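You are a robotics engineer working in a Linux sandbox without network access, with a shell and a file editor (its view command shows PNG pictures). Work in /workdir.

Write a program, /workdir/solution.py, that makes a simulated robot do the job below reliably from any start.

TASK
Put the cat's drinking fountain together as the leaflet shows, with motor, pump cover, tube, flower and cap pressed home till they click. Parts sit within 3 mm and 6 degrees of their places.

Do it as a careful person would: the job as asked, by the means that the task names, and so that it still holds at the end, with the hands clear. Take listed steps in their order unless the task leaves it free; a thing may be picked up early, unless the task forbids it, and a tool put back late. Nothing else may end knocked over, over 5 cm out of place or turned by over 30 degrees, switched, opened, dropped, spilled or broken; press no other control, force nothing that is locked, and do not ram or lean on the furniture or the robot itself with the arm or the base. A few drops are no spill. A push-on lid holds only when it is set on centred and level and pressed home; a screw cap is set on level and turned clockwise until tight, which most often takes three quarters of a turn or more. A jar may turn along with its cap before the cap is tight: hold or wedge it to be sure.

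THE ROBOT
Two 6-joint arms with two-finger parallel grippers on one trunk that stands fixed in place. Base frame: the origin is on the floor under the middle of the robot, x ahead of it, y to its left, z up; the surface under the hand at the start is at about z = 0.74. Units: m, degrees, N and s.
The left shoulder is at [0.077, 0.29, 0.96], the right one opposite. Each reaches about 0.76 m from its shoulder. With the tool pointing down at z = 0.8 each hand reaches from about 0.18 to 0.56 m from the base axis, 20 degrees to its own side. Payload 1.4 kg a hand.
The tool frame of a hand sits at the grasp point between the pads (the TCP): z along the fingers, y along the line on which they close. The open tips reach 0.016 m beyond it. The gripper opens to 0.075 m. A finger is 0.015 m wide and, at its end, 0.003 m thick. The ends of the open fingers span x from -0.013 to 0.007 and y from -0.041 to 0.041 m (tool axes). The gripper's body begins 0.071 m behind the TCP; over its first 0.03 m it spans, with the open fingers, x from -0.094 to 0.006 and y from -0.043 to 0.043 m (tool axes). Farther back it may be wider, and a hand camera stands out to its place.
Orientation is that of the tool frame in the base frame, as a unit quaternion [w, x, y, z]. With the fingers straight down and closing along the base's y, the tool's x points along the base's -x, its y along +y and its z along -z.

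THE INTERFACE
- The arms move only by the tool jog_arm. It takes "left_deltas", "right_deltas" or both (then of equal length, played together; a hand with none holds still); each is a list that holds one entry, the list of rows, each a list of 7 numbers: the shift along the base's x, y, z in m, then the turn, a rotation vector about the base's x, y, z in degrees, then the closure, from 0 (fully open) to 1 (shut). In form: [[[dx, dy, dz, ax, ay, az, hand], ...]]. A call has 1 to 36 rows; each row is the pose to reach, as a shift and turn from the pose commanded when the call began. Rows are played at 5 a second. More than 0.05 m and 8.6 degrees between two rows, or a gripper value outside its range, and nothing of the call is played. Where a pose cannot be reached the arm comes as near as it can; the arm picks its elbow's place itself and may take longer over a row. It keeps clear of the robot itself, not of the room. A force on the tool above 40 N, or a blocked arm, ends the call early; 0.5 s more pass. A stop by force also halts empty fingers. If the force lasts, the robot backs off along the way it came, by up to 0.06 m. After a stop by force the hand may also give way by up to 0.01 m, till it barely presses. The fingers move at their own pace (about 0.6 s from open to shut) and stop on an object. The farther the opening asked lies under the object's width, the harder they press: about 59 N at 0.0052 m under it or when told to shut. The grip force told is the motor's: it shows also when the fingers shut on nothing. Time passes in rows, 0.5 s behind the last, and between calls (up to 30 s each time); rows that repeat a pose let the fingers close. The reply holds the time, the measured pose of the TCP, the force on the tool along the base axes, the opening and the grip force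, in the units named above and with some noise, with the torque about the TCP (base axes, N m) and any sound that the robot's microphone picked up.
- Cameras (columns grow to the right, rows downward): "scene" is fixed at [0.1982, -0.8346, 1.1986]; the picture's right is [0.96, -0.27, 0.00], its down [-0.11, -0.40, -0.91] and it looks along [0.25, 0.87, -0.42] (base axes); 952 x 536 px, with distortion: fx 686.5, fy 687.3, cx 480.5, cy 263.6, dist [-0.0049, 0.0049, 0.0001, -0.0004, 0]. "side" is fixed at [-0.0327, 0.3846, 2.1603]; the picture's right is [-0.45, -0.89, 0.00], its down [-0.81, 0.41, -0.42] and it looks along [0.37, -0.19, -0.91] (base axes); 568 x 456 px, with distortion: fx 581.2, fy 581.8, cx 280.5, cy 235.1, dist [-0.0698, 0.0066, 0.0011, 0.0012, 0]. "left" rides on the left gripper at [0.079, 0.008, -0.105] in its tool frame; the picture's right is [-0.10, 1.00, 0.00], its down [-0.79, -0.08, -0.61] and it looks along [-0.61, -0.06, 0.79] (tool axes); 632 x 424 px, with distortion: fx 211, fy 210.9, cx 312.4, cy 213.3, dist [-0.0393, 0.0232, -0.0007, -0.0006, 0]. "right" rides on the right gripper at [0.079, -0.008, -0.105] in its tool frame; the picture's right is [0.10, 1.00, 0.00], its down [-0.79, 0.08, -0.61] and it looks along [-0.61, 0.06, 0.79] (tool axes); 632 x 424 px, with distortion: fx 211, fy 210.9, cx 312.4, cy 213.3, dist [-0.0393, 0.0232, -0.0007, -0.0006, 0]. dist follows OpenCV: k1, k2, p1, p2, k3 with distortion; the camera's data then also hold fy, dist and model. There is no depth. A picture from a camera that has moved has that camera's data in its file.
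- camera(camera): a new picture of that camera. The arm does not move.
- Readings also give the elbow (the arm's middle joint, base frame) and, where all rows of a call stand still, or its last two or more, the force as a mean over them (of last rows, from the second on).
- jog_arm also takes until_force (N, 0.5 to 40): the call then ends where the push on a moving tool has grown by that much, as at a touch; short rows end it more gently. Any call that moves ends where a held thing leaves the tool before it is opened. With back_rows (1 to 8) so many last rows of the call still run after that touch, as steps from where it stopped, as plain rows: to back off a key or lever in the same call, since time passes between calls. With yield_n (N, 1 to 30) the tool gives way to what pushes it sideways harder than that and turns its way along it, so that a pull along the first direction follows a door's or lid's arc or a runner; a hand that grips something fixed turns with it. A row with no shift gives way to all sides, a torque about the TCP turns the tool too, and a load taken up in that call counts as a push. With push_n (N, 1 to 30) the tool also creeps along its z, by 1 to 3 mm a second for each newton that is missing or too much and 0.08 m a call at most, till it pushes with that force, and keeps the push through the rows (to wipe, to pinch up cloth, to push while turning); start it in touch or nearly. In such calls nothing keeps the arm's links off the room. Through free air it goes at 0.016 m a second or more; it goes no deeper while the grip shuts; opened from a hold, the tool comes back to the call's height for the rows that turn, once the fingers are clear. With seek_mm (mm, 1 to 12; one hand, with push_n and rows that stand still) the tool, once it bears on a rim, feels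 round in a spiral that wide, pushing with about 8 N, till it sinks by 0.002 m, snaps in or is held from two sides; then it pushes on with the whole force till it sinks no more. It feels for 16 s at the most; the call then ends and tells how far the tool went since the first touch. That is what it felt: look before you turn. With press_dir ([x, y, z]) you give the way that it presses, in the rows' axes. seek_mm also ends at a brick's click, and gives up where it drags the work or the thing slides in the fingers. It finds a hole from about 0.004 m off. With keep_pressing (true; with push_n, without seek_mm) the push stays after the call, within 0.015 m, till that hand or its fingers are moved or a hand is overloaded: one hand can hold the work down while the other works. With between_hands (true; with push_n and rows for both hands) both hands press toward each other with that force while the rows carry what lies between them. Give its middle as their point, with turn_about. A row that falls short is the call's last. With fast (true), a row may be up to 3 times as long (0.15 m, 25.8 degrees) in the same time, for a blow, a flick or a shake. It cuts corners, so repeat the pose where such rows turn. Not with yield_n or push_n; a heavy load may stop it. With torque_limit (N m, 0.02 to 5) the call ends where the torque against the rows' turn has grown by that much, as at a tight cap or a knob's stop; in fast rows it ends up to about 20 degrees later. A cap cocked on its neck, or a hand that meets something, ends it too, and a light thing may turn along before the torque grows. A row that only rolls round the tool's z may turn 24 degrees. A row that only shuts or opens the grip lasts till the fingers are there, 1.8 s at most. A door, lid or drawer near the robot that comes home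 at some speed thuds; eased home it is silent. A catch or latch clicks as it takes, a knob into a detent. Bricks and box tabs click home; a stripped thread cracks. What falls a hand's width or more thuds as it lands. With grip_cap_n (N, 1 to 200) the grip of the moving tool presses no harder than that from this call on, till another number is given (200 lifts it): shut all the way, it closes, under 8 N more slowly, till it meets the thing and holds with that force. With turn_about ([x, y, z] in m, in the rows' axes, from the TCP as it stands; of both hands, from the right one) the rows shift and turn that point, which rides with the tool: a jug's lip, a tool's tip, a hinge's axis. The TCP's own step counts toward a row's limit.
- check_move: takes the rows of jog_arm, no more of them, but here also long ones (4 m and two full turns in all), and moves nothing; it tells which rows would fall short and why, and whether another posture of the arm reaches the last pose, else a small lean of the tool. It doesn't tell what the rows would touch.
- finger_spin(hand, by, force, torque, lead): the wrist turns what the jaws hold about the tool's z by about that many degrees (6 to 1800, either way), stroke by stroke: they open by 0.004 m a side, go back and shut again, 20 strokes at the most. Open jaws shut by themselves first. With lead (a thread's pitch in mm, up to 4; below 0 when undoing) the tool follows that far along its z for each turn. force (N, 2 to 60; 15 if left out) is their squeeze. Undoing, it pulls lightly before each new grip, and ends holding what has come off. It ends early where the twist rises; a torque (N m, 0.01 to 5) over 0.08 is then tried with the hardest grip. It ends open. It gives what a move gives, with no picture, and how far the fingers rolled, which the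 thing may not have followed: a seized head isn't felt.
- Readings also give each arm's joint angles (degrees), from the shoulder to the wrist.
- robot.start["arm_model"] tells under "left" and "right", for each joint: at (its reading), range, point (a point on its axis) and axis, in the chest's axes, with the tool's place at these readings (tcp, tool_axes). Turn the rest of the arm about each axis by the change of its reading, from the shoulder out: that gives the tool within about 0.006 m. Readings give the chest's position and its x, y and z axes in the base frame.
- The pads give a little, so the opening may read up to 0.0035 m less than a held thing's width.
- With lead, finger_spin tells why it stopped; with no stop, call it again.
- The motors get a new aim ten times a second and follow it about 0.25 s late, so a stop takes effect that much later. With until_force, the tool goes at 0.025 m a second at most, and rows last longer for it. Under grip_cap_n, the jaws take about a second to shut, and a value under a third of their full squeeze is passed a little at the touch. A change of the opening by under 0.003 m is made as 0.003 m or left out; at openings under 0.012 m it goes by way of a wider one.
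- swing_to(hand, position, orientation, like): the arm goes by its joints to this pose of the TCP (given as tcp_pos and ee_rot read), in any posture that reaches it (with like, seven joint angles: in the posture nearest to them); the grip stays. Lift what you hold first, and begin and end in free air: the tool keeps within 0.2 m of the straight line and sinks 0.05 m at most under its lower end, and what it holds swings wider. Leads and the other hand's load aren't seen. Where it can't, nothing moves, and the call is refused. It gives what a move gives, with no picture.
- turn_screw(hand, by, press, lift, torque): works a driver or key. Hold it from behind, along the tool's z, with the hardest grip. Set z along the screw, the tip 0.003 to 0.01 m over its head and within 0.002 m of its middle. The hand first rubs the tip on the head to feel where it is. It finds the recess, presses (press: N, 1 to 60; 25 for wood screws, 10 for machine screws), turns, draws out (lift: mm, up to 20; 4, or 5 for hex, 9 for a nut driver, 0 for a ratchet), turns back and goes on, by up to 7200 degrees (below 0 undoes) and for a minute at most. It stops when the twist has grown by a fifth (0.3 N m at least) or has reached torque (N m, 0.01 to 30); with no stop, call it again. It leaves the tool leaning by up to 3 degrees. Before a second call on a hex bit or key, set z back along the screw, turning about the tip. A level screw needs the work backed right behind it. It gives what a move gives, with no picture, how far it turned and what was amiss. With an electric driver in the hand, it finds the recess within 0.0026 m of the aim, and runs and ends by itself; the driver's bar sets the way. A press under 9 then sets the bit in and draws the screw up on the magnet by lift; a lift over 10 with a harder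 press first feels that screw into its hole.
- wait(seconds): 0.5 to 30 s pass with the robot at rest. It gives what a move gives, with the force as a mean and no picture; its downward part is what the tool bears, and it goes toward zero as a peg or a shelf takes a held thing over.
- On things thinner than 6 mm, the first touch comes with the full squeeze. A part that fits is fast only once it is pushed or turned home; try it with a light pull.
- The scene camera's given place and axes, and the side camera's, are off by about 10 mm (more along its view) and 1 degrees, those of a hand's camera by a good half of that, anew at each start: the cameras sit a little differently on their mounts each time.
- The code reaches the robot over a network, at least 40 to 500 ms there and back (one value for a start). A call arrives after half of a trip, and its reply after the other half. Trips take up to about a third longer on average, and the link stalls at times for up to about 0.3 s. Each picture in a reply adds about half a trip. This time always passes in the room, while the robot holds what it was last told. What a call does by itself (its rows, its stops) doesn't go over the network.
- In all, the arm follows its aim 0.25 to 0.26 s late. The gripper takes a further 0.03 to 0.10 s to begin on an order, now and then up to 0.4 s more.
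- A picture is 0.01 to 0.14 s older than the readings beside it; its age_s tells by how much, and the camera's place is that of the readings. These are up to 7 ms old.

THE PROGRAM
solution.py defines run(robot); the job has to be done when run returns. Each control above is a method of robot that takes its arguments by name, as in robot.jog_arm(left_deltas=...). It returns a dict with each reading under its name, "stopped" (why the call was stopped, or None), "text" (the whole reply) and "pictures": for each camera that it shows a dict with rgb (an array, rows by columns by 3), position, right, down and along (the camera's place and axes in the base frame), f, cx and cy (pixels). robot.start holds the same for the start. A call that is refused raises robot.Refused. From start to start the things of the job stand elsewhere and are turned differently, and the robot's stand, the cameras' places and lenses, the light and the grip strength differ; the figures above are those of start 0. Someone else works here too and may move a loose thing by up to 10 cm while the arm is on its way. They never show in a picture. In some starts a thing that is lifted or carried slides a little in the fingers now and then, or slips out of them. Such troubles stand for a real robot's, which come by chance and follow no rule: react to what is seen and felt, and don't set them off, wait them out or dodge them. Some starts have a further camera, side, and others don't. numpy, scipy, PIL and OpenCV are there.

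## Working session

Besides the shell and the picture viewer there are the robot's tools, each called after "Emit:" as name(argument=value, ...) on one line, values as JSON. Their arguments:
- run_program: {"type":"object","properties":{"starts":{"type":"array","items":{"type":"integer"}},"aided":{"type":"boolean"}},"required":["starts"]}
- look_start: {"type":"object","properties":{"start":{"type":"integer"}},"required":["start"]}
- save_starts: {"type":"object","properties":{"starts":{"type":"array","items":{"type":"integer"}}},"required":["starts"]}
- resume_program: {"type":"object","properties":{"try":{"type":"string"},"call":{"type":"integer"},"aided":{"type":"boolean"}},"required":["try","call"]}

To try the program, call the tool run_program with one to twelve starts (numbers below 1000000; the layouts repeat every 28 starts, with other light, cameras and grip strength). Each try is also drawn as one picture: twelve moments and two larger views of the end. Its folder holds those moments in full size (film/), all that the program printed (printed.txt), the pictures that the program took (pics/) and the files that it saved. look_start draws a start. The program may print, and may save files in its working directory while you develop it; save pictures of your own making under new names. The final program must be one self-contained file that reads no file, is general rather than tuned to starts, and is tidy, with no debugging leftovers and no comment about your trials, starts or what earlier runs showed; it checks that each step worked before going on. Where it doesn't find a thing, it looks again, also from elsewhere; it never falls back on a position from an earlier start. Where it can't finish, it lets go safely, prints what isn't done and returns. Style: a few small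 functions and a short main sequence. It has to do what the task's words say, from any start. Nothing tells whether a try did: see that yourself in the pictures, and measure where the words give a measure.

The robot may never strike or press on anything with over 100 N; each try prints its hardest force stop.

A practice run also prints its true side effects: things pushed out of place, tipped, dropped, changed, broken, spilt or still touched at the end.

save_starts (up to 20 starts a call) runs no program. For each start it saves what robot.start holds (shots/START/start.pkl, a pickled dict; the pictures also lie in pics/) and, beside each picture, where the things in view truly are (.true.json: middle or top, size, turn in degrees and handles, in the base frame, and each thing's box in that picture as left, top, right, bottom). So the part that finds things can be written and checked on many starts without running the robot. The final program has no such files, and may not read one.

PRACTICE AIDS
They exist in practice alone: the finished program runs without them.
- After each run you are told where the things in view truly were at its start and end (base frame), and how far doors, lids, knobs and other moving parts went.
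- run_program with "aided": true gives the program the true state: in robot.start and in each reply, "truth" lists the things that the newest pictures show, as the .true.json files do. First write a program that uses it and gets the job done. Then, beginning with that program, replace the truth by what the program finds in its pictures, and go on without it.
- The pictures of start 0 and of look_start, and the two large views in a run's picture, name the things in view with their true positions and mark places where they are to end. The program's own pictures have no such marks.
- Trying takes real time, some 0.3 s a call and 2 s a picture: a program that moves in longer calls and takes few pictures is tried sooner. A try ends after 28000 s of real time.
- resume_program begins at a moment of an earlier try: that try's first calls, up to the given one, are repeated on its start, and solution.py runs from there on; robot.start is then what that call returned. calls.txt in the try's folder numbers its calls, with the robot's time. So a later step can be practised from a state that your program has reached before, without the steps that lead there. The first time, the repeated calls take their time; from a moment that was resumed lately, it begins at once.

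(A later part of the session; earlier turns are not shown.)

```bash
cd /workdir; cat src/j_act*
```

```text
# ---------------------------------------------------------------- moving about

# Poses from which a hand looks at the table: bearing outward, distance from the arm's base, height, lean.
PARKING = (25, 270, 970, 0)
FIRST_TOUR = [PARKING, (-5, 310, 950, 5), (-35, 340, 950, 5), (-30, 490, 970, 22), (-3, 490, 970, 22),
              (22, 470, 970, 22)]
SECOND_TOUR = [(10, 520, 930, 25), (-15, 520, 930, 25), (-40, 500, 950, 22), (-22, 400, 940, 10), (10, 400, 920, 10),
               (15, 230, 930, -5), (-40, 250, 930, -5)]


def lookout(arm, bearing, distance, height, lean):
    return shift(*arm.base[:2]) @ turn('z', arm.side * bearing) @ shift(distance, 0, height) @ pointing(0, lean)


def lookouts_at(work, spots):
    return [(arm, lookout(arm, *spot)) for arm in work.arms for spot in spots]


def lookouts_round(work, point):
    """Three lookouts, for the nearer arm, round a point."""
    arm = work.nearest(point)
    lean = np.clip((arm.distance(point) - 400) / 8, 0, 25)
    distance = np.clip(arm.distance(point) - 5 * lean, 260, 520)
    return [(arm, lookout(arm, np.clip(arm.side * arm.heading(point) + aside, -45, 30), distance, 940, lean))
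            for aside in (0, 12, -12)]


def lookouts_close_to(work, point):
    """Three lookouts, for the nearer arm, that show a point closely and from different sides."""
    arm, leans = work.nearest(point), np.arange(45, -1, -5)
    for roll in (0, 60, -60):
        tools = shift(*point) @ pointing(arm.heading(point), leans) @ turn('z', roll) @ shift(25, 0, -80)
        yield arm, tools[strain(arm, tools, work.ground(), WIDEST, 20, most=np.inf).argmin()]


def way_to(arm, goal, ground, points, inward):
    """Poses that lead over everything to above the goal. The arm swings as at the nearer end, drawn in by a share."""
    ends = arm.within_reach(np.array([arm.tool, goal]))
    joints, parked = arm.joints_for(ends), arm.joints_for(lookout(arm, *PARKING))
    posture = (1 - inward) * joints[arm.distance(ends[:, :3, 3]).argmin()] + inward * parked
    corners = [joints[0], *(np.r_[end[0], posture[1:4], end[4:]] for end in joints), joints[1]]
    way = arm.pose_for(along_line(np.array(corners) * [2, 1.5, 1, 1, 1, 1], 7) / [2, 1.5, 1, 1, 1, 1])
    for _ in range(2):
        heights = way[:, 2, 3] + ground.lift(apply(way, points))
        way[:, 2, 3] = np.minimum(np.maximum.accumulate(heights), np.maximum.accumulate(heights[::-1])[::-1])
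        way = arm.within_reach(way)
    return way


def travel(work, arm, goal, post=None):
    """Goes to above the goal, by the way that keeps best off what stands round the table."""
    ground, points = work.ground(arm.held), np.r_[hand_points(WIDEST), hand_points(0)]
    if arm.held:
        points = np.r_[points, apply(arm.grip, skin_points(arm.held.kind, 10))]
    ways = [way_to(arm, goal, ground, points, inward) for inward in (0, .15, .3, .5)]
    way = min(ways, key=lambda way: ground.intrusion(apply(way, points)).max())
    arm.post = None
    arm.move([way[0], way[0], *way])
    arm.post, arm.lag = post, np.zeros(3)


def park(work, arm):
    if arm.post != 'parked':
        travel(work, arm, lookout(arm, *PARKING), 'parked')


def go(work, arm, goal):
    """Goes to above the goal, with the other arm out of the way."""
    if work.other(arm).post == 'watching':
        park(work, arm)
    park(work, work.other(arm))
    travel(work, arm, goal)


def come_to_watch(work, arm, busy):
    """Brings a free hand to where it sees the fountain from above and aside, clear of the other hand's poses there."""
    middle, others = work.basin.middle, apply(busy, hand_points(WIDEST)).reshape(-1, 3)
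    posts = [shift(*middle[:2]) @ turn('z', arm.heading(middle)) @ shift(-back, aside * arm.side, 985) @ pointing(0, 15)
             for back, aside in sorted(product(range(60, 221, 20), (165, 185, 205)), key=sum)]
    arm.opening = WIDEST
    go(work, arm, max(posts, key=lambda post: min(cdist(apply(post, hand_points(WIDEST)), others).min(), 60)))
    arm.move([], rest=4)
    for _ in range(2):
        work.look(arm)
    if norm(work.basin.middle - middle) > 15:
        raise Moved('the basin has been moved')
    arm.post = 'watching'


def tour(work, lookouts):
    """Yields a view from each lookout, with the fingers wide open."""
    for arm, pose in lookouts:
        go(work, arm, pose)
        if arm.opening < WIDEST:
            arm.set_fingers(WIDEST)
        yield arm.view()


def survey(work):
    """Finds the table and the parts on it."""
    views = list(tour(work, lookouts_at(work, FIRST_TOUR)))
    for view in views:
        view.mount = view.arm.mount
    calibrate(work.arms, views)
    for view in views:
        view.tool = view.arm.truly(view.reading)
    work.take_in([sighting for view in views for sighting in sightings(view, work.missing())])
    for view in views:
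        view.tool = view.arm.truly(view.reading)
        work.match(view)
    work.table = table_map(views, work.things)
    work.room = room_map(work.table)


def search(work):
    """Looks for the things that are missing: where they were last, then all over the table."""
    near = [spot for thing in work.lost for spot in lookouts_round(work, thing.middle)]
    area = work.table & np.any([swept(thing, 0, 100) for thing in work.lost] or [work.table], 0)
    found, views = [], tour(work, near + lookouts_at(work, SECOND_TOUR + FIRST_TOUR))
    while not work.complete() and (view := next(views, None)):
        work.match(view)
        new = sightings(view, work.missing()) + guesses(view, work.missing(), work.things, area)
        found += [sighting for sighting in new if work.bears(sighting.thing) or not sighting.thing.lying]
        work.take_in(found, least=.5, doubtful=True)
    work.take_in(found, doubtful=True)
    work.lost = []


def examine(work, thing):
    """Finds from close by which way up a part lies that may have fallen."""
    found, nearby = [], swept(thing, 0, 70)
    work.lose(thing)
    for view in tour(work, lookouts_close_to(work, thing.middle)):
        work.match(view)
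        found += guesses(view, [thing.kind], work.things, nearby)
    if chosen := choose(found, [thing.kind], taken=work.things, least=.3):
        thing.pose = settled(chosen[0][0])
    elif thing.tilt > 0:
        raise Trouble(f'the {thing.kind.name} is not where it was')
    thing.doubtful, thing.misses = False, 0
    work.lost.remove(thing)
    work.loose.append(thing)


# ---------------------------------------------------------------- taking and leaving parts

# Where a part is tried on its seat, one after the other: along the camera's line of sight and across it.
ASIDE = ((0, 0), (-1.8, 0), (1.8, 0), (0, 1.5), (0, -1.5), (-3.8, 0), (3.8, 0), (0, 0))


def home_in(work, arm, goal, within, looks):
    """Steers and looks by turns, till a picture shows the tool at its goal: the joints have play."""
    for _ in range(looks):
        arm.steer(arm.within_reach(goal()), .7 * within)
        work.look(arm)
        if arm.off(arm.within_reach(goal())) < within:
            break


def expect(work, thing):
    if thing not in work.seen:
        work.lose(work.basin if thing in work.fountain else thing)
        raise Trouble(f'the {thing.kind.name} is not where it was')


def close_in(work, arm, thing, grasp, opening):
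    """Brings the open fingers round a thing, looking on the way down."""
    places, planned = {other: other.middle for other in work.things}, thing.pose

    def over(gap):
        if any(other not in work.things or norm(other.middle - place) > 15 for other, place in places.items()):
            raise Moved('something has been moved')
        if norm(step_between(planned, thing.pose)[3:]) > 20:
            raise Moved(f'the {thing.kind.name} lies turned another way')
        return raised(thing.pose @ grasp, gap)

    go(work, arm, over(30))
    arm.set_fingers(opening)
    work.look(arm)
    home_in(work, arm, lambda: over(25), 2.5, 4)
    expect(work, thing)
    home_in(work, arm, lambda: over(0), 1.6, 3)


def pick(work, arm, thing, grasp):
    kind, opening = thing.kind, opening_for(thing.kind, grasp)
    close_in(work, arm, thing, grasp, opening)
    grip = inv(arm.tool) @ thing.pose
    arm.set_fingers(0, grip_cap_n=60 if kind.clicks or kind is CARTRIDGE else 45 if kind.square else 25)
    if not kind.width - 5.5 < arm.width < opening - TAKE + 2.5:
        arm.set_fingers(opening)
        raise Trouble(f'the fingers did not close on the {kind.name}')
    arm.held, arm.grip = thing, shifted(grip, [0, -apply(grip, np.array([0, 0, kind.grip + 7]))[1], 0])
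    arm.rise(20)
    work.look(arm)


def foot_height(arm):
    """How high over the table the held part's foot is, or else the fingertips."""
    return (arm.tool @ (arm.grip if arm.held else shift(z=TIP)))[2, 3] - TABLE


def sink(arm, level, force):
    """Lowers the held part towards a level over the table, till it bears on something. The arm gives under a push."""
    free = min(arm.push, 2)
    for _ in range(30):
        push = max(arm.push - free, 0)
        gap = foot_height(arm) + push / 5 - level
        if gap < -2.5 or push > (force if gap < 4 else max(force, 9)):
            break
        arm.bear(np.clip(gap / 2, 2.5, 7 if push < 3 else 3.5), push if push > 4 and arm.held else 0)


def unload(arm):
    """Takes the push off the hand."""
    for _ in range(4):
        if arm.push < 8:
            break
        arm.bear(-arm.push / 2.2, .3 * arm.push)
    if arm.push > 4 or arm.bracing.any():
        arm.bear(-max(arm.push, 0) / 1.8, 0)
    arm.relax()


def press(work, arm, more=0):
    """Pushes straight down till the fountain's parts have clicked, and so many more, or till it slides off."""
    lowest = foot_height(arm) - 12
    for _ in range(36):
        if work.clicks_due + more <= 0 or arm.push > 33 or foot_height(arm) + arm.push / 5 < lowest:
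            break
        arm.bear(2.5, arm.push * (arm.push > 4))
    work.full_presses += arm.push > 33
    unload(arm)


def release(arm, opening):
    """Lets go of the part and draws the fingers up off it."""
    arm.set_fingers(opening)
    kind, arm.held = arm.held.kind, None
    arm.rise(kind.height - kind.grip + 12)


def put_down(work, arm, places):
    """Stands the held part on the best of the places on the table."""
    thing, place = arm.held, spun_to_suit(work, arm, places)
    go(work, arm, raised(place, 25) @ inv(arm.grip))
    work.look(arm)
    for gap in (25, 6):
        home_in(work, arm, lambda: raised(place, gap) @ inv(arm.grip), 2.5, 2)
    sink(arm, place[2, 3] - TABLE, 3)
    thing.pose = shifted(place, (arm.tool @ arm.grip - place)[:3, 3])
    thing.pose = at_rest(thing, thing.middle[:2])
    unload(arm)
    release(arm, opening_for(thing.kind, arm.grip))
    work.look(arm)


def footing(arm, tool):
    """The grip that takes the held part for upright, with its lowest point for a foot, if the tool stood so."""
    thing = Thing(arm.held.kind, tool @ arm.grip)
    lowest = apply(thing.pose, skin_points(thing.kind, 10))[:, 2].min()
    return inv(tool) @ shift(*thing.middle[:2], lowest) @ turn('z', angle_of(thing.pose[1, 0], thing.pose[0, 0]))


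def let_go(work, arm):
    """Sets down whatever the hand still holds, however that lies in the fingers; it is then to be found anew."""
    thing, ground = arm.held, work.ground(arm.held)
    arm.move([], rest=5)
    thing.pose = arm.tool @ arm.grip
    if arm.holds:
        places, grips = free_places(work, thing, ground, [0]), [footing(arm, arm.tool), footing(arm, pointing(0, 10))]
        arm.grip = grips[np.isfinite(strain_at(arm, thing.kind, places, inv(grips), ground)).any((0, 2)).argmax()]
        thing.pose = spun_to_suit(work, arm, places)
        go(work, arm, raised(thing.pose, 30) @ inv(arm.grip))
        goal = raised(thing.pose, 20) @ inv(arm.grip)
        work.match(arm.view())
        arm.steer(arm.within_reach(goal), 3)
        sink(arm, -5, 4)
        unload(arm)
    work.lose(thing)
    release(arm, arm.width + TAKE)


def drag(work, arm, thing, way):
    """Bears on a part with the shut fingers and draws it nearer."""
    close_in(work, arm, thing, dragging_grasp(work, arm, thing), 0)
    start, level = arm.tool, 3 if thing.kind.square else foot_height(arm) - 10
    for _ in range(4):
        sink(arm, level, 7)
        arm.nudge(25 * way, 6)
    thing.pose = shifted(thing.pose, (arm.tool - start)[:3, 3] * [.7, .7, 0])
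    arm.nudge(-arm.lag)
    arm.rise(70)
    work.look(arm)


def ease_toward(arm, goal):
    """Moves a wide part only a little toward its goal, and the dish toward its high side: it may lever the tube out."""
    offset = (goal - arm.tool)[:3, 3] * [1, 1, 0]
    tilt = arm.held.pose[:3, 2] * [1, 1, 0] * (arm.held.kind is DISH)
    arm.steer(shifted(goal, 1.3 * unit(offset - 160 * tilt) - offset), .8)


def gap_left(thing, seat, eye):
    """How far a part is over its seat (a pose), with what its tilt adds on the high side.

    A picture hardly shows a round part's distance, so its height also counts as it would be on the seat's axis.
    """
    offset, sight = (thing.pose - seat)[:3, 3], eye - thing.middle
    if thing.kind.square:
        return offset[2] + thing.kind.radius * max(norm(thing.pose[2, :2]) - .014, 0)
    behind = max(-offset[:2] @ sight[:2], 0) * sight[2] / (sight[:2] @ sight[:2])
    return offset[2] + min(behind, 3) + min(thing.kind.radius, 20) * max(norm(thing.pose[2, :2]) - .035, 0)


def enter(work, arm, seat):
    """Lowers the held part into its seat (a pose in the basin's frame), trying a little aside where it catches."""
    kind = arm.held.kind
    depth = kind.mouth - kind.home

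    def over(height):
        return work.basin.pose @ raised(seat, height) @ inv(arm.grip)

    if kind.square:
        come_to_watch(work, work.other(arm), np.array([over(height) for height in (0, depth / 2, depth + 15)]))
    else:
        park(work, work.other(arm))
    travel(work, arm, over(depth + 15))
    sight = unit((work.look(arm).eye - arm.held.middle) * [1, 1, 0])
    home_in(work, arm, lambda: over(max(depth + 12, 82 - kind.home)), 2, 3)
    expect(work, work.basin)
    gap = depth + 1
    for attempt, aside in enumerate(np.dot(ASIDE, [sight, np.cross([0, 0, 1], sight)])):
        with suppress(Blocked):
            if kind.square and gap < depth - 20:
                ease_toward(arm, over(gap + 3))
            else:
                home_in(work, arm, lambda: shifted(over(gap + 3), aside * (kind.square or gap > depth - 4)), .8, 8)
        sink(arm, kind.home + kind.drop - 3 * kind.square, 13 if kind is CARTRIDGE else 6)
        unload(arm)
        eye = work.look(arm, pushed=True).eye
        gap = gap_left(arm.held, work.basin.pose @ seat, eye)
        if gap - kind.drop < min(depth - 2, kind.proud + .25 * attempt):
            return
        # Steered while it sticks on the tube, a part would lever the pump cover out.
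        clear_by = max(depth + 1 - gap, 0) * (kind in (FLOWER, CAP))
        arm.rise(clear_by + 4)
        gap += clear_by
    raise Trouble(f'the {kind.name} does not go into its seat')


def check_seat(work, arm):
    """Takes the newest part for loose again, unless it has clicked home or a picture shows it in its seat."""
    thing, view = work.fountain[-1], work.look(arm)
    seated = Thing(thing.kind, thing.pose)
    match = fit(view, [on_table(thing, 2, 2, 3, 1)], work.things)[thing]
    aside = norm(np.cross(thing.middle - seated.middle, unit(thing.middle - view.eye)))
    astray = match.count > 30 and (match.share < .35 or aside > 2.2 or thing.pose[2, 2] < np.cos(np.radians(5.5)))
    if astray and (work.clicks_due > 0 or not thing.kind.clicks):
        work.loose.append(work.fountain.pop())
    else:
        thing.pose = seated.pose


def insert(work, arm, seat):
    """Puts the held part in its seat and lets go. Those on the basin's floor are pressed home in the grip."""
    thing, kind = arm.held, arm.held.kind
    seat = inv(work.basin.pose) @ spun_to_suit(work, arm, work.basin.pose @ seat[None], True)
    enter(work, arm, seat)
    work.full_presses *= not kind.clicks
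    if kind in (MOTOR, COVER):
        press(work, arm, 1)
    elif kind is CARTRIDGE:
        sink(arm, 2, 26)
        for twist in (5, -10, 5):
            arm.nudge([0, 0, 0, 0, 0, twist])
        unload(arm)
    release(arm, kind.width + LEAVE)
    thing.pose = work.basin.pose @ seat
    work.loose.remove(thing)
    work.fountain.append(thing)
    check_seat(work, arm)


def press_on(work, thing):
    """Presses a seated part home with the fingertips: pressed in the grip, a tall one may lever a lower one out."""
    arm, grasp, opening = pressing_grasp(work, thing)
    close_in(work, arm, thing, grasp, opening + 8)
    arm.set_fingers(opening)
    press(work, arm)
    arm.rise(8)
    arm.set_fingers(opening + 8)
    arm.rise(thing.pose[2, 3] - TABLE + thing.kind.height + 20 - foot_height(arm))
    check_seat(work, arm)
```

```bash
cd /workdir; cat src/k_main*; cat src/i_plan*
```

```text
# ---------------------------------------------------------------- the job

def carry(work, thing, barred=None):
    """Makes the next move with a part on its way to its seat, or out of a barred area."""
    move = next_move(work, thing, barred)
    if move is None:
        if barred is not None:
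            raise Trouble(f'the {thing.kind.name} is in the way')
        return fetch(work, thing)
    thing.doubtful = thing.kind.tumbles and thing.tilt > 0
    try:
        pick(work, move.arm, thing, move.grasp)
    except Moved:
        raise
    except Trouble:
        thing.failed += ((move.arm, thing.pose @ move.grasp),)
        raise
    if move.is_seat:
        insert(work, move.arm, move.place)
    else:
        put_down(work, move.arm, move.place[None])


def clear(work, thing, by, margin):
    """Carries the other parts out of the way along which a thing is to be shifted."""
    for _ in range(12):
        if others := [other for other in in_the_way(work, swept(thing, by, margin)) if other is not thing]:
            carry(work, others[0], swept(thing, by, margin + 14))


def fetch(work, thing):
    """Makes room in front of a part that cannot be taken, and drags it nearer if it still cannot."""
    arm = work.nearest(thing.middle)
    way = unit((arm.base - thing.middle) * [1, 1, 0])
    clear(work, thing, (110 if thing.kind.square else 230) * way, max(14, 60 - thing.kind.radius))
    if next_move(work, thing) is None:
        drag(work, arm, thing, way)


def slide_basin(work, by):
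    arm, grasp = wall_grasp(work, by)
    close_in(work, arm, work.basin, grasp, 30)
    arm.set_fingers(0, grip_cap_n=40)
    start = arm.tool
    for _ in range(2):
        arm.nudge((by - (arm.tool - start)[:3, 3]) * [1, 1, 0], 8)
    arm.nudge(-.6 * arm.lag * [1, 1, 0])
    for thing in work.fountain:
        thing.pose = shifted(thing.pose, (arm.tool - start)[:3, 3] * [1, 1, 0])
    arm.set_fingers(24)
    arm.rise(35)
    work.look(arm)
    expect(work, work.basin)


def set_basin(work):
    """Slides the basin to where the hands reach well into it, moving parts aside first."""
    by = basin_shift(work)
    if by.any():
        clear(work, work.basin, by, 14)
        slide_basin(work, by)
    work.site = work.basin.middle


def advance(work, step):
    """Does the next thing that is needed for a step of the leaflet."""
    kind = STEPS[step]
    if not work.table.any():
        survey(work)
    search(work)
    for thing in [thing for thing in work.loose if thing.doubtful]:
        examine(work, thing)
    things = [thing for thing in work.loose if thing.kind is kind]
    if BASIN in work.missing():
        raise Trouble('the basin is nowhere to be seen')
    if norm(work.basin.middle - work.site) > 30 and step <= STEPS.index(HOLDER):
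        set_basin(work)
    elif len(work.fountain) > step + 1:
        press_on(work, [thing for thing in work.fountain if thing.kind.clicks][-1])
    elif things:
        carry(work, things[0])
    else:
        raise Trouble(f'the {kind.name} is nowhere to be seen')


def free_hands(work):
    for arm in work.arms:
        if arm.held:
            let_go(work, arm)


def fit_part(work, step):
    """Tries till a step's part sits in the fountain and all has clicked, or goes no deeper. Tells whether it does."""
    for _ in range(20):
        try:
            free_hands(work)
            advance(work, step)
        except Trouble as trouble:
            print('Trying again:', trouble)
        if len(work.fountain) > step + 1 and (work.clicks_due <= 0 or work.full_presses >= 3):
            return True
    return False


def run(robot):
    work, done = Workplace(robot), 0
    while done < len(STEPS) and fit_part(work, done):
        done += 1
    with suppress(Trouble):
        free_hands(work)
        for arm in work.arms:
            park(work, arm)
    if STEPS[done:]:
        print('Not fitted:', ', '.join(kind.name for kind in STEPS[done:]))
    elif work.clicks_due > 0:
        print('All parts are fitted and pressed, but one click was not heard.')
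    else:
        print('The fountain is put together.')


# ---------------------------------------------------------------- planning

HOP = 3.0       # the cost of setting a part down on the way and gripping it anew
TAKE, LEAVE = 16, 10    # how much wider than a part the fingers open to take it, and to leave it in its seat


def grasp_at(height, lean):
    """The tool's pose in a part's frame when it has this lean and its fingertips are at this height."""
    tip = 5 * np.cos(np.radians(lean)) + 6 * abs(np.sin(np.radians(lean)))
    return shift(z=height + tip) @ pointing(0, lean) @ shift(z=-PAD)


def grasps_for(thing):
    """The tool's poses in a part's frame from which it can be taken. One that is upside down is taken from its foot."""
    kind = thing.kind
    leans = range(-120, 121, 5) if thing.lying else range(0 if kind.square else -50, 51, 5)
    if thing.upturned:
        return np.array([shift(z=kind.height) @ turn('x', 180) @ grasp_at(kind.under, lean) for lean in leans])
    return np.array([turn('z', spin) @ grasp_at(kind.grip, lean)
                     for lean in leans for spin in range(0, 90 if kind.square else 1, 15)])


def opening_for(kind, grasp):
    """How wide the fingers open round a part on the table. From its foot's side they pass its widest place."""
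    return TAKE + (2 * kind.radius if grasp[2, 2] > .5 else kind.width)


def spins_for(kind):
    """The turns about its axis that leave a part as it is."""
    return turn('z', np.arange(0, 360, 90 if kind.square else 15))


def strain(arm, tools, ground, opening, rise, seat=False, most=25):
    """How awkward the tool's poses are to come down to from rise mm higher; endless where they cannot be had."""
    cost = np.full(len(tools), np.inf)
    leeway = np.minimum(arm.leeway(tools), arm.leeway(raised(tools, rise)))
    fine = leeway > 0
    tools, hand = tools[fine], np.float32(hand_points(min(opening, WIDEST)))
    lean, wrist = angle_of(-tools[:, 2, 0], -tools[:, 2, 2]), arm.joints_for(tools)[:, 4:] - [90, 0]
    points, steep = apply(np.float32(tools), hand), (abs(lean - 10) > 32) & (not seat)
    cost[fine] = (ground.crowding(points) + steep * ground.closeness(points[:, hand[:, 2] < -45])
                  + ((lean - 8) / (14 if seat else 45)) ** 2 + ((wrist / [60, 140]) ** 2).sum(1)
                  + 2 * np.maximum(1 - leeway[fine] / 25, 0) ** 2)
    return np.where(cost < most, cost, np.inf)


def strain_at(arm, kind, places, grasps, ground, seat=False, most=25):
    """The same for each place, each grasp of a part there and each spin, if the fingers point down and close level."""
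    holds = spins_for(kind) @ grasps[:, None]
    upward = np.einsum('pi,gsij->jpgs', places[:, 2, :3], holds[..., :3, 1:3])
    slant = np.where(places[:, 2, 2] > .6, .15, .55)[:, None, None]
    place, grasp, spin = fine = np.nonzero((abs(upward[0]) < slant) & (upward[1] < -.5))
    opening, rise = (LEAVE, max(kind.mouth + 12, 85) - kind.home) if seat else (TAKE, 20)
    cost = np.full(upward.shape[1:], np.inf)
    tools = raised(places[place] @ holds[grasp, spin], kind.drop * seat)
    cost[fine] = strain(arm, tools, ground, kind.width + opening, rise, seat, most)
    return cost


def free_places(work, thing, ground, tilts, barred=False):
    """Poses in which a part can rest on the table with one of these tilts, clear of the edge and of all else."""
    kind, skin, found = thing.kind, skin_points(thing.kind, 10), []
    spots = GRID[::7, ::7].reshape(-1, 3) * [1, 1, 0]
    spots = spots[np.min([arm.distance(spots) for arm in work.arms], 0) < 580]
    for tilt in sorted(tilts):
        lying = 0 < tilt < 180
        free = cv2.erode(np.uint8(work.table), disc(36 if kind.tumbles and tilt > 45 else 16)) > 0
        free &= (ground.grown(12) == 0) & ~np.asarray(barred)
        open_spots = spots[free[cells_of(spots)]]
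        for heading in range(0, 360, 30) if lying else range(0, 90 if kind.square else 1, 15):
            places = shifted(np.tile(turn('z', heading) @ resting(kind, tilt), (len(open_spots), 1, 1)), open_spots)
            places = places[free[cells_of(apply(places, skin))].all(-1)]
            places = places[np.argsort(norm(places[:, :3, 3] - (work.basin.middle + thing.middle) / 2, axis=1))]
            found.append(places[:120:4] if lying else places[:100 if kind.square else 200])
    return np.concatenate(found)


def exposure(work, kind, places, ground):
    """A cost for each place on the table: the higher, the nearer a part is there to the edge or to other things."""
    room = FINE * ndimage.distance_transform_edt(work.table & (ground.grown(2) == 0))
    least = room[cells_of(apply(places, skin_points(kind, 10)))].min(-1)
    return np.interp(least, (12, 45), (1.5, 0))[:, None, None]


def free_seats(work, kind):
    """The seats for a part that are still empty, in the basin's frame."""
    seats = [shift(x, y, kind.home) for x, y in kind.seats]
    taken = [(inv(work.basin.pose) @ thing.pose)[:3, 3] for thing in work.fountain if thing.kind is kind]
    return np.array([seat for seat in seats if all(norm(seat[:3, 3] - spot) > 10 for spot in taken)])


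def stations(work, thing, ground, barred):
    """Poses on the table for a part that is to leave a barred area, or else to be turned nearer to upright.

    A hand low over the table turns by a right angle at most. So a part that is upside down is first laid
    on its side, and a part may be let go askew, to settle by itself.
    """
    if barred is not None:
        return free_places(work, thing, ground, {thing.tilt, 0}, barred)
    if thing.upturned:
        return raised(free_places(work, thing, ground, (76, 84) if thing.kind is FLOWER else (90, 102)), 8)
    return free_places(work, thing, ground, (0, thing.kind.steady))


Move = namedtuple('Move', 'arm grasp place is_seat')


def next_move(work, thing, barred=None):
    """The first move on the easiest way for a part to its seat or its next station.

    The way may lead over places on the table where the part is gripped anew or by the other hand.
    """
    kind, ground, grasps = thing.kind, work.ground(thing), grasps_for(thing)

    def costs(places, seat=False):
        return np.stack([strain_at(arm, kind, places, grasps, ground, seat) for arm in work.arms], 1)

    here, tools = costs(thing.pose[None])[0], thing.pose @ spins_for(kind) @ grasps[:, None]
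    for arm, tool in thing.failed:
        here[work.arms.index(arm)] += 4 * (np.einsum('gsij,ij->gs', tools[..., :3, :3], tool[:3, :3]) > 2.8)
    if to_seat := barred is None and (thing.tilt == 0 or kind is TUBE):
        goals = free_seats(work, kind)
        at_goals = costs(work.basin.pose @ goals, True).min(-1)
    else:
        goals = stations(work, thing, ground, barred)
        at_goals = costs(goals).min(-1) + exposure(work, kind, goals, ground) / 2
        at_goals += at_goals.min((1, 2), keepdims=True, initial=np.inf) + 2.5 * (goals[:, 2:3, 2:3] < .999)
    onward = direct = at_goals.min(0, initial=np.inf)
    if (here.min(-1) + direct).min() >= here.min() + direct.min() + HOP:
        stops = free_places(work, thing, ground, {thing.tilt, 0} if to_seat else {thing.tilt})
        at_stops = costs(stops).min(-1) + exposure(work, kind, stops, ground) / 2
        for _ in range(2):
            via = at_stops + (at_stops + onward).min((1, 2), keepdims=True, initial=np.inf) + HOP
            onward = np.minimum(direct, via.min(0, initial=np.inf))
    total = here + onward[..., None]
    if np.isinf(total.min()):
        return None
    hand, grasp, spin = np.unravel_index(total.argmin(), total.shape)
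    arrives = direct[hand, grasp] <= onward[hand, grasp]
    place = goals[at_goals[:, hand, grasp].argmin()] if arrives else stops[via[:, hand, grasp].argmin()]
    return Move(work.arms[hand], spins_for(kind)[spin] @ grasps[grasp], place, arrives and to_seat)


def spun_to_suit(work, arm, places, seat=False):
    """Which of the places suits the part as it lies in the fingers, and turned how."""
    kind = arm.held.kind
    cost = strain_at(arm, kind, places, inv(arm.grip)[None], work.ground(arm.held), seat, 120)[:, 0]
    if np.isinf(cost.min(initial=np.inf)):
        raise Trouble(f'the {kind.name} lies badly in the fingers')
    place, spin = np.unravel_index(cost.argmin(), cost.shape)
    return places[place] @ spins_for(kind)[spin]


def swept(thing, by, margin):
    """The part of the table that a thing passes over when it is shifted, with a margin."""
    points = apply(thing.pose, skin_points(thing.kind, 10))
    area = outline_mask(height_map([]).shape, [np.c_[cells_of(np.r_[points, points + by])[::-1]]])
    return cv2.dilate(area, disc(margin)) > 0


def in_the_way(work, area):
    return [thing for thing in work.loose if area[cells_of(apply(thing.pose, skin_points(thing.kind, 10)))].any()]


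def hindrance(work, basin):
    """How awkward a fountain in this place makes it to take the farthest parts, and to get at the seats by its wall."""
    ground = Ground([basin] + [Thing(kind, raised(basin.pose, kind.home)) for kind in (SLEEVE, TUBE)], work.room)
    far = [thing for thing in work.loose if work.nearest(thing.middle).distance(thing.middle) > 530 and not thing.lying]
    seated = [Thing(kind, basin.pose @ shift(*kind.seats[0], kind.home)) for kind in (CARTRIDGE, FLOAT)]
    return sum(min(60 if thing in seated else 15,
                   *(strain_at(arm, thing.kind, thing.pose[None], grasps_for(thing), ground, thing in seated).min()
                     for arm in work.arms)) for thing in far + seated)


def basin_shift(work):
    """The shift of the basin that brings it well within reach and disturbs the fewest parts."""
    def effort(by):
        left, right = (arm.distance(work.basin.middle + by) for arm in work.arms)
        reach = (.12 * max(min(left, right) - 510, 0) + np.interp(left, (510, 545, 590), (0, 1.5, 7))
                 + np.interp(right, (530, 570, 610), (0, 1.5, 6)))
        if not by.any():
            return reach
        if not work.table[cells_of(apply(shifted(work.basin.pose, by), lattice([-88, 88], [-88, 88], [0])))].all():
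            return np.inf
        aside = in_the_way(work, swept(work.basin, by, 14))
        return reach + 1.5 + norm(by) / 70 + sum(1 + 5 * thing.kind.square for thing in aside)

    shifts = lattice(np.arange(-150, 1, 10.0), np.arange(-120, 121, 20.0), [0])
    best, least = np.zeros(3), np.inf
    for cost, by in sorted(((effort(by), by) for by in shifts), key=lambda option: option[0]):
        if cost < least and (cost := cost + hindrance(work, Thing(BASIN, shifted(work.basin.pose, by)))) < least:
            best, least = by, cost
    return best


def wall_grasp(work, by):
    """The arm and the grasp of the basin's wall with which it is best shifted."""
    grasps = np.array([turn('z', wall) @ shift(along, side * 77.6) @ grasp_at(BASIN.grip, lean)
                       for wall in range(0, 360, 90) for side in (-1, 1) for along in range(-45, 46, 15)
                       for lean in range(0, 41, 5)])
    tools, ground = work.basin.pose @ grasps, work.ground(work.basin)
    cost = np.array([strain(arm, tools, ground, 30, 35) + strain(arm, shifted(tools, by), ground, 30, 35)
                     for arm in work.arms])
    if np.isinf(cost.min()):
        raise Trouble('the basin is out of reach')
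    hand, grasp = np.unravel_index(cost.argmin(), cost.shape)
    return work.arms[hand], grasps[grasp]


def dragging_grasp(work, arm, thing):
    """The pose of the shut fingers, in a far part's frame, from which they come down on its top or behind its rim."""
    top = apply(thing.pose, skin_points(thing.kind, 10))[:, 2].max()
    spot = shift(*thing.middle[:2], top + 6) @ turn('z', arm.heading(thing.middle))
    if thing.kind.square:
        spot = spot @ shift(-58 / abs((inv(thing.pose) @ spot)[:2, 0]).max())
    tools = np.array([spot @ pointing(0, lean) @ turn('z', roll) @ shift(z=-TIP)
                      for lean in range(20, 66, 5) for roll in (-90, 90)])
    cost = strain(arm, tools, work.ground(thing), 0, 20)
    if np.isinf(cost.min()):
        work.lose(thing)
        raise Trouble(f'the {thing.kind.name} is out of reach')
    return inv(thing.pose) @ tools[cost.argmin()]


def pressing_grasp(work, thing):
    """The arm, the tool's pose in a seated part's frame and the opening with which fingertips best press on it."""
    ground = work.ground(thing)
    for height, opening in thing.kind.faces:
        grasps = np.concatenate([spins_for(thing.kind) @ grasp_at(height + 2, lean) for lean in range(0, 46, 5)])
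        cost = np.array([sum(strain(arm, thing.pose @ grasps, ground, opening + wider, 30, True) for wider in (0, 8))
                         for arm in work.arms])
        if np.isfinite(cost.min()):
            hand, grasp = np.unravel_index(cost.argmin(), cost.shape)
            return work.arms[hand], raised(grasps[grasp], 4), opening
    raise Trouble(f'the {thing.kind.name} is out of reach')
```

```bash
cd /workdir; cat src/e_arm*; cat src/h_world*
```

```text
# ---------------------------------------------------------------- the arms

UPPER_ARM, FOREARM, ELBOW_BEND, WRIST, HAND = 264.0, 252.2, 13.77, 74.0, (44.0, 0.0, 166.3)
JOINT_RANGES = np.array([(-145, 170), (-85, 115), (ELBOW_BEND + 13, 172), (-85, 85), (5, 175), (-115, 115)])
WIDEST = 75.0
PAD, TIP = 11.0, 16.0       # how far beyond the TCP the fingers take a part, and where they end
WRIST_GIVE = 5.7            # degrees for each newton metre
# How far an arm's readings may be off: each joint's (degrees), then the place of its base (mm).
ARM_DOUBT = np.array([.5, .6, 1.5, 2, 1.5, 2.5, 12, 4, 5])


def pose_in(reply, hand):
    pose = shift(*1000 * np.array(reply[hand + '_tcp_pos']))
    pose[:3, :3] = Rotation.from_quat(np.roll(reply[hand + '_ee_rot'], -1)).as_matrix()
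    return pose


class Arm:
    """One arm. Its poses are true ones: what the pictures show of its readings' error is allowed for."""

    def __init__(self, robot, hand):
        self.robot, self.hand, self.side = robot, hand, 1 if hand == 'left' else -1
        self.base = np.array([60.0, 300 * self.side, 960])
        self.reply, self.opening, self.post = robot.start, WIDEST, None
        self.error, self.error_spread = np.zeros(9), np.diag(ARM_DOUBT ** 2)
        self.upward = self.reading[2, :3]   # which way was up, in the tool's axes, when a picture last placed it
        self.mount, self.mount_share = None, -1
        self.lag = np.zeros(3)              # how far the tool has fallen behind its commands since it last moved freely
        self.bracing = np.zeros(6)          # how far the joints are told to go on, against a push
        self.clicks = 0                     # how many parts were heard to click home, less those that popped out again
        self.held = self.grip = None        # the thing in its fingers, and that thing's pose in the tool's frame

    def joints(self, poses):
        wrist = apply(poses, -np.array([HAND]))[..., 0, :] - self.base
        swing = angle_of(wrist[..., 1], wrist[..., 0])
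        rest = turn('z', -swing) @ poses
        pitch = angle_of(rest[..., 0, 2], rest[..., 2, 2]) % 360
        rest = turn('y', -pitch) @ rest
        out = norm(wrist[..., :2], axis=-1) - 20 - WRIST * np.sin(np.radians(pitch))
        up = wrist[..., 2] - WRIST * np.cos(np.radians(pitch))
        stretch = (out ** 2 + up ** 2 - UPPER_ARM ** 2 - FOREARM ** 2) / (2 * UPPER_ARM * FOREARM)
        bend = np.arccos(np.clip(stretch, -1, 1))
        shoulder = angle_of(out, up) - angle_of(FOREARM * np.sin(bend), UPPER_ARM + FOREARM * np.cos(bend))
        elbow = np.degrees(bend) + ELBOW_BEND
        return np.stack([-self.side * swing, shoulder, elbow, pitch - shoulder - elbow,
                         90 - self.side * angle_of(-rest[..., 1, 2], rest[..., 2, 2]),
                         -self.side * angle_of(-rest[..., 0, 1], rest[..., 0, 0])], -1)

    def tool_at(self, joints):
        swing, shoulder, elbow, pitch, sway, roll = np.moveaxis(joints, -1, 0)
        return (shift(*self.base) @ turn('z', -self.side * swing) @ shift(x=20) @ turn('y', shoulder)
                @ shift(z=UPPER_ARM) @ turn('y', elbow - ELBOW_BEND) @ shift(z=FOREARM)
                @ turn('y', pitch + ELBOW_BEND) @ shift(z=WRIST)
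                @ turn('x', self.side * (90 - sway)) @ turn('z', -self.side * roll) @ shift(*HAND))

    def truly(self, reading, error=None):
        return self.pose_for(self.joints(reading), error)

    def pose_for(self, joints, error=None):
        """The tool's true pose at these joint readings."""
        error = self.error if error is None else error
        return shifted(self.tool_at(joints + error[:6]), error[6:])

    def joints_for(self, poses):
        """The joint readings at which the tool truly has these poses."""
        return self.joints(shifted(poses, -self.error[6:])) - self.error[:6]

    def elbow(self, poses):
        """The least that the elbow may be bent by: when it is nearly straight, the readings go far wrong."""
        read, ideal = self.joints_for(poses)[..., 2], self.joints(poses)[..., 2]
        return np.minimum(read, ideal) - .3 * abs(read - ideal)

    def leeway(self, poses):
        """How many degrees the joints stay from their limits."""
        joints = self.joints_for(poses)
        joints[..., 2] = self.elbow(poses)
        return np.minimum(joints - JOINT_RANGES[:, 0], JOINT_RANGES[:, 1] - joints).min(-1)

    def distance(self, points):
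        return norm((points - self.base - self.error[6:])[..., :2], axis=-1)

    def heading(self, point):
        return angle_of(point[1] - self.base[1], point[0] - self.base[0])

    def within_reach(self, poses):
        """The poses, drawn in where they are too far out, and with no joint past its end."""
        inward = unit((self.base - poses[..., :3, 3]) * [1, 1, 0])
        options = np.array([shifted(poses, by * inward) for by in range(0, 120, 3)])
        first = (self.elbow(options) > JOINT_RANGES[2, 0]).argmax(0)
        return self.pose_for(np.clip(self.joints_for(shifted(poses, 3 * first[..., None] * inward)), *JOINT_RANGES.T))

    def error_effect(self, reading):
        """How each of the nine errors shifts and turns the tool."""
        tool = self.truly(reading)
        steps = [step_between(tool, self.truly(reading, self.error + .01 * way)) for way in np.eye(9)]
        return np.transpose(steps) / .01

    def doubt(self, reading):
        """How far the tool may be from where it is taken to be, along and about its own axes."""
        effect = np.kron(np.eye(2), reading[:3, :3].T) @ self.error_effect(reading)
        tipped = max(np.degrees(norm(reading[2, :3] - self.upward)) - 20, 0)
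        play = np.repeat([1.3 + .06 * tipped, .2 + .016 * tipped], 3)
        return np.sqrt(np.diag(effect @ self.error_spread @ effect.T)) + play

    def learn(self, reading, seen):
        """Takes in that a picture showed the tool at one pose while it read another."""
        effect, self.upward = self.error_effect(reading), reading[2, :3]
        self.error_spread += np.diag([.03] * 3 + [.08] * 3 + [.7] * 3) ** 2
        noise = np.diag([1, 1, 1, .3, .3, .3]) ** 2
        gain = self.error_spread @ effect.T @ inv(effect @ self.error_spread @ effect.T + noise)
        self.error = self.error + gain @ step_between(self.truly(reading), seen)
        self.error[6:] += step_between(self.truly(reading), seen)[:3]
        self.error_spread -= gain @ effect @ self.error_spread

    @property
    def reading(self):
        return pose_in(self.reply, self.hand)

    @property
    def tool(self):
        return self.truly(self.reading)

    @property
    def width(self):
        return 1000 * self.reply[self.hand + '_width']

    @property
    def push(self):
        """With how many newtons the tool presses down."""
        return self.reply.get(self.hand + '_mean force', self.reply[self.hand + '_ft_force'])[2]

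    @property
    def holds(self):
        return self.held is not None and self.width > 3

    def listen(self, reply):
        heard = ' '.join(re.findall('heard:.*', reply['text']))
        self.clicks += len(re.findall('snap|click', heard)) - heard.count('pop')
        return reply

    def view(self):
        picture = self.listen(self.robot.camera(camera=self.hand))['pictures'][self.hand]
        if self.mount_share < .9 and self.opening == WIDEST:
            mount, share = true_mount(picture, self.reading, self.width)
            if share > self.mount_share:
                self.mount, self.mount_share = mount, share
        view = View(picture, self.tool, self.mount)
        view.blank_out(self.tool, self.width)
        view.arm, view.reading = self, self.reading
        return view

    def move(self, poses, pace=30.0, rest=2, **options):
        """Moves through the poses with at most pace mm a row, and rests there."""
        rows = [self.reading]
        for pose in poses:
            start, step = rows[-1], step_between(rows[-1], self.tool_at(self.joints_for(pose)))
            count = int(max(norm(step[:3]) / pace, norm(step[3:]) / 7)) + 1
            rows += [stepped(start, step * k / count) for k in range(1, count + 1)]
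        rows += rows[-1:] * rest
        for first in range(0, len(rows) - 1, 36):
            steps = [step_between(rows[first], row) / [1000, 1000, 1000, 1, 1, 1] for row in rows[first + 1:first + 37]]
            deltas = [[*step.tolist(), 1 - self.opening / WIDEST] for step in steps]
            try:
                self.reply = self.listen(self.robot.jog_arm(**{self.hand + '_deltas': [deltas]}, **options))
            except self.robot.Refused as refusal:
                raise Trouble(f'a move of the {self.hand} arm was refused') from refusal
            if self.reply['stopped'] or 'meet the other arm' in self.reply['text']:
                self.lag, self.bracing = np.zeros(3), np.zeros(6)
                raise Trouble(f'the {self.hand} arm was stopped')
        self.lag = self.lag + (rows[-1] - self.reading)[:3, 3]

    def nudge(self, step, pace=10.0):
        self.move([stepped(self.tool, np.r_[step, 0, 0, 0][:6])], pace)

    def bear(self, down, push):
        """Goes down by a step, with the soft wrist braced against a push: it would give way, and shove sideways."""
        joints, before = self.joints_for(self.tool), self.bracing
        levers = np.degrees(((self.pose_for(joints + np.eye(6)) - self.tool) @ shift(z=TIP))[:, 2, 3]) / 1000
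        self.bracing = -WRIST_GIVE * max(push, 0) * levers * [0, 0, 0, 1, 1, 0]
        self.move([raised(self.pose_for(joints + self.bracing - before), -down)], 3)

    def relax(self):
        """Stops pushing sideways."""
        if norm(self.lag[:2]) > 4:
            self.nudge(-self.lag * [1, 1, 0])

    def rise(self, by):
        self.move([self.within_reach(raised(self.tool, by))], 8)

    def off(self, pose):
        """How far the tool is from a pose; height and turns count less."""
        return norm(step_between(self.tool, pose) * [1, 1, .4, .4, .4, .4])

    def steer(self, pose, within=1.5):
        """Goes to a pose in free air, and makes up for how far the soft joints fall short."""
        for _ in range(5):
            if self.off(pose) < within:
                return
            self.nudge(step_between(self.tool, pose) * [1, 1, 1, .8, .8, .8])
            if self.push > 14 or norm(self.lag[:2]) > 8:
                self.relax()
                raise Blocked(f'the {self.hand} hand met something')
        if self.off(pose) > within + 3:
            raise Trouble(f'the {self.hand} hand does not get there')

    def set_fingers(self, opening, **options):
        self.opening = float(np.clip(opening, 0, WIDEST))
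        self.move([], rest=6, **options)


# ---------------------------------------------------------------- what is known of the workplace

def overall(matches):
    count = sum(match.count for match in matches.values())
    return Match(count, sum(match.count * match.share for match in matches.values()) / max(count, 1))


class Workplace:
    """The arms, the table and the parts on it, kept up to date with each picture."""

    def __init__(self, robot):
        self.arms = [Arm(robot, 'left'), Arm(robot, 'right')]
        self.fountain = []          # the basin, then the parts that sit in it
        self.loose = []
        self.lost = []              # things that are not where they were
        self.seen = []              # the things that the last picture showed where they are taken to be
        self.site = np.zeros(3)     # where the basin was last found to stand well
        self.full_presses = 0       # how often the newest part that clicks was pressed with the full force
        self.table = height_map([]) > 0
        self.room = height_map([])

    @property
    def things(self):
        return self.fountain + self.loose

    @property
    def basin(self):
        return self.fountain[0]

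    @property
    def clicks_due(self):
        return sum(thing.kind.clicks for thing in self.fountain) - sum(arm.clicks for arm in self.arms)

    def other(self, arm):
        return self.arms[arm is self.arms[0]]

    def nearest(self, point):
        return min(self.arms, key=lambda arm: arm.distance(point))

    def ground(self, without=None):
        return Ground([thing for thing in self.things + self.lost if thing is not without], self.room)

    def look(self, arm, pushed=False):
        view = arm.view()
        if arm.held:
            if arm.width < arm.held.kind.width - 6:
                raise Trouble(f'the {arm.held.kind.name} has slipped')
            self.match_held(view, pushed)
        if arm.held and self.other(arm).post == 'watching':
            view = self.watch(arm, view)
        else:
            self.match(view)
        if arm.held:
            arm.held.pose = arm.tool @ arm.grip
        return view

    def match_held(self, view, pushed):
        """Finds how the held part lies in the fingers. It may swivel or slide there; its distance hardly shows."""
        arm, thing = view.arm, view.arm.held
        frame, closing = view.tool @ shift(z=PAD), view.tool[:3, 1]
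        axis = unit(np.cross(np.cross(closing, (view.tool @ arm.grip)[:3, 2]), closing))
        frame[:3, :3] = np.c_[np.cross(closing, axis), closing, axis]

        def fitted(swivel, slide=0, play=(1.4, .7, 2, 2)):
            thing.pose = frame @ turn('y', swivel) @ inv(frame) @ view.tool @ arm.grip
            body = Body([thing], frame, (max(slide, 1 if thing.kind.square else .04), .5, *play))
            count, share = fit(view, [body], self.things)[thing]
            return share * min(count / 20, 1) - .002 * abs(swivel) * slide, thing.pose

        share, pose = fitted(0)
        others = [fitted(swivel) for swivel in (-5, 5) if pushed or share < .55]
        if share < .55:
            others += [fitted(0, play=(4, 1, 8, 4))] + [fitted(swivel, 2.5) for swivel in range(-16, 17, 4)]
        thing.pose = max([(max(share + (.08 if pushed else .2), .6), pose)] + others, key=lambda entry: entry[0])[1]
        arm.grip = inv(view.tool) @ thing.pose

    def watch(self, arm, own_view):
        """Finds a held part from the other hand, for it hides the fountain from its own."""
        thing, view, lift = arm.held, self.other(arm).view(), 4
        view.blank_out(arm.tool, arm.width)
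        self.match(view)
        if thing.kind is DISH and thing.pose[2, 3] < TABLE + DISH.home + 14:
            # How far the tube stands out of the dish's collar tells the dish's height.
            tube = Thing(TUBE, shift(*thing.pose[:2, 3], TABLE + TUBE.home))
            if fit(own_view, [on_table(tube, .7, 4, 0, 0)], [tube, thing])[tube].share > .5:
                thing.pose, lift = raised(thing.pose, TABLE + TUBE.home - tube.pose[2, 3]), .1
        if fit(view, [on_table(thing, 4, lift, 1, 1.5)], self.things)[thing].share > .45 or lift < 1:
            arm.learn(arm.reading, thing.pose @ inv(arm.grip))
        return view

    def match(self, view):
        """Finds where the tool is among the things, and looks for those that are not in their places."""
        held = [arm.held for arm in self.arms]
        near = [[thing] for thing in self.loose if thing not in held and norm(thing.middle - view.eye) < 450]
        tool, poses, doubt = view.tool, [thing.pose for thing in self.things], view.arm.doubt(view.reading)
        doubt *= view.arm.post != 'watching'
        groups, missed, self.seen = [group for group in [self.fountain] + near if group], [], []
        while groups:
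            bodies = [on_table(group[0], 2.5, spin=1.5)._replace(things=group) for group in groups]
            matches = fit(view, bodies, self.things, doubt)
            matches = [overall({thing: matches[thing] for thing in group}) for group in groups]
            poor = [count > 0 and share < .45 for count, share in matches]
            if not any(poor):
                self.seen = [thing for group, match in zip(groups, matches) if match.count >= 12 for thing in group]
                view.arm.learn(view.reading, view.tool)
                break
            missed += [group for group, match, bad in zip(groups, matches, poor) if bad and match.count >= 20]
            groups = [group for group, bad in zip(groups, poor) if not bad]
            view.tool = tool
            for thing, pose in zip(self.things, poses):
                thing.pose = pose
        for group in missed:
            if self.follow(view, group):
                self.seen += group
            else:
                group[0].misses += 1
                if group[0].misses > 3:
                    self.lose(group[0])
        for thing in self.seen:
            thing.misses = 0

    def follow(self, view, group):
        """Looks for a thing that may have been moved: a large one by its outline, a small one by its colour."""
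        thing, poses = group[0], [member.pose for member in group]
        if thing.kind.square:
            for doubt in (10, 44):
                match = overall(fit(view, [on_table(thing, doubt, spin=3)._replace(things=group)], self.things))
                if match.count > 150 and match.share > .6:
                    return True
                for member, pose in zip(group, poses):
                    member.pose = pose
            return False
        found = [sighting for sighting in sightings(view, [thing.kind]) if sighting.quality > .45
                 and norm(sighting.thing.middle - thing.middle) < 130 and sighting.thing.tilt == thing.tilt]
        for best, *_ in choose(found, [thing.kind], taken=[other for other in self.things if other is not thing]):
            thing.pose = settled(best)
        return thing.pose is not poses[0]

    def lose(self, thing):
        """Takes it that a thing is not where it was."""
        thing.misses = 4
        self.loose = [other for other in self.loose if other is not thing]
        self.lost = [other for other in self.lost if other is not thing] + [thing]

    def missing(self):
        kinds = [BASIN] + STEPS
        for thing in self.things:
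            kinds.remove(thing.kind)
        return kinds

    def complete(self):
        return not self.missing() and self.basin.misses < 4

    def bears(self, thing):
        """Whether a thing would be on the table where it is taken to be."""
        return self.table[cells_of(apply(thing.pose, skin_points(thing.kind, 10)))].mean() > .75

    def take_in(self, found, least=.1, doubtful=False):
        """Adds the missing things that the sightings show."""
        for best, *_ in choose(found, self.missing(), taken=self.things, least=least):
            thing = Thing(best.thing.kind, settled(best), doubtful=doubtful and best.thing.kind.tumbles)
            (self.fountain if thing.kind is BASIN else self.loose).append(thing)
```

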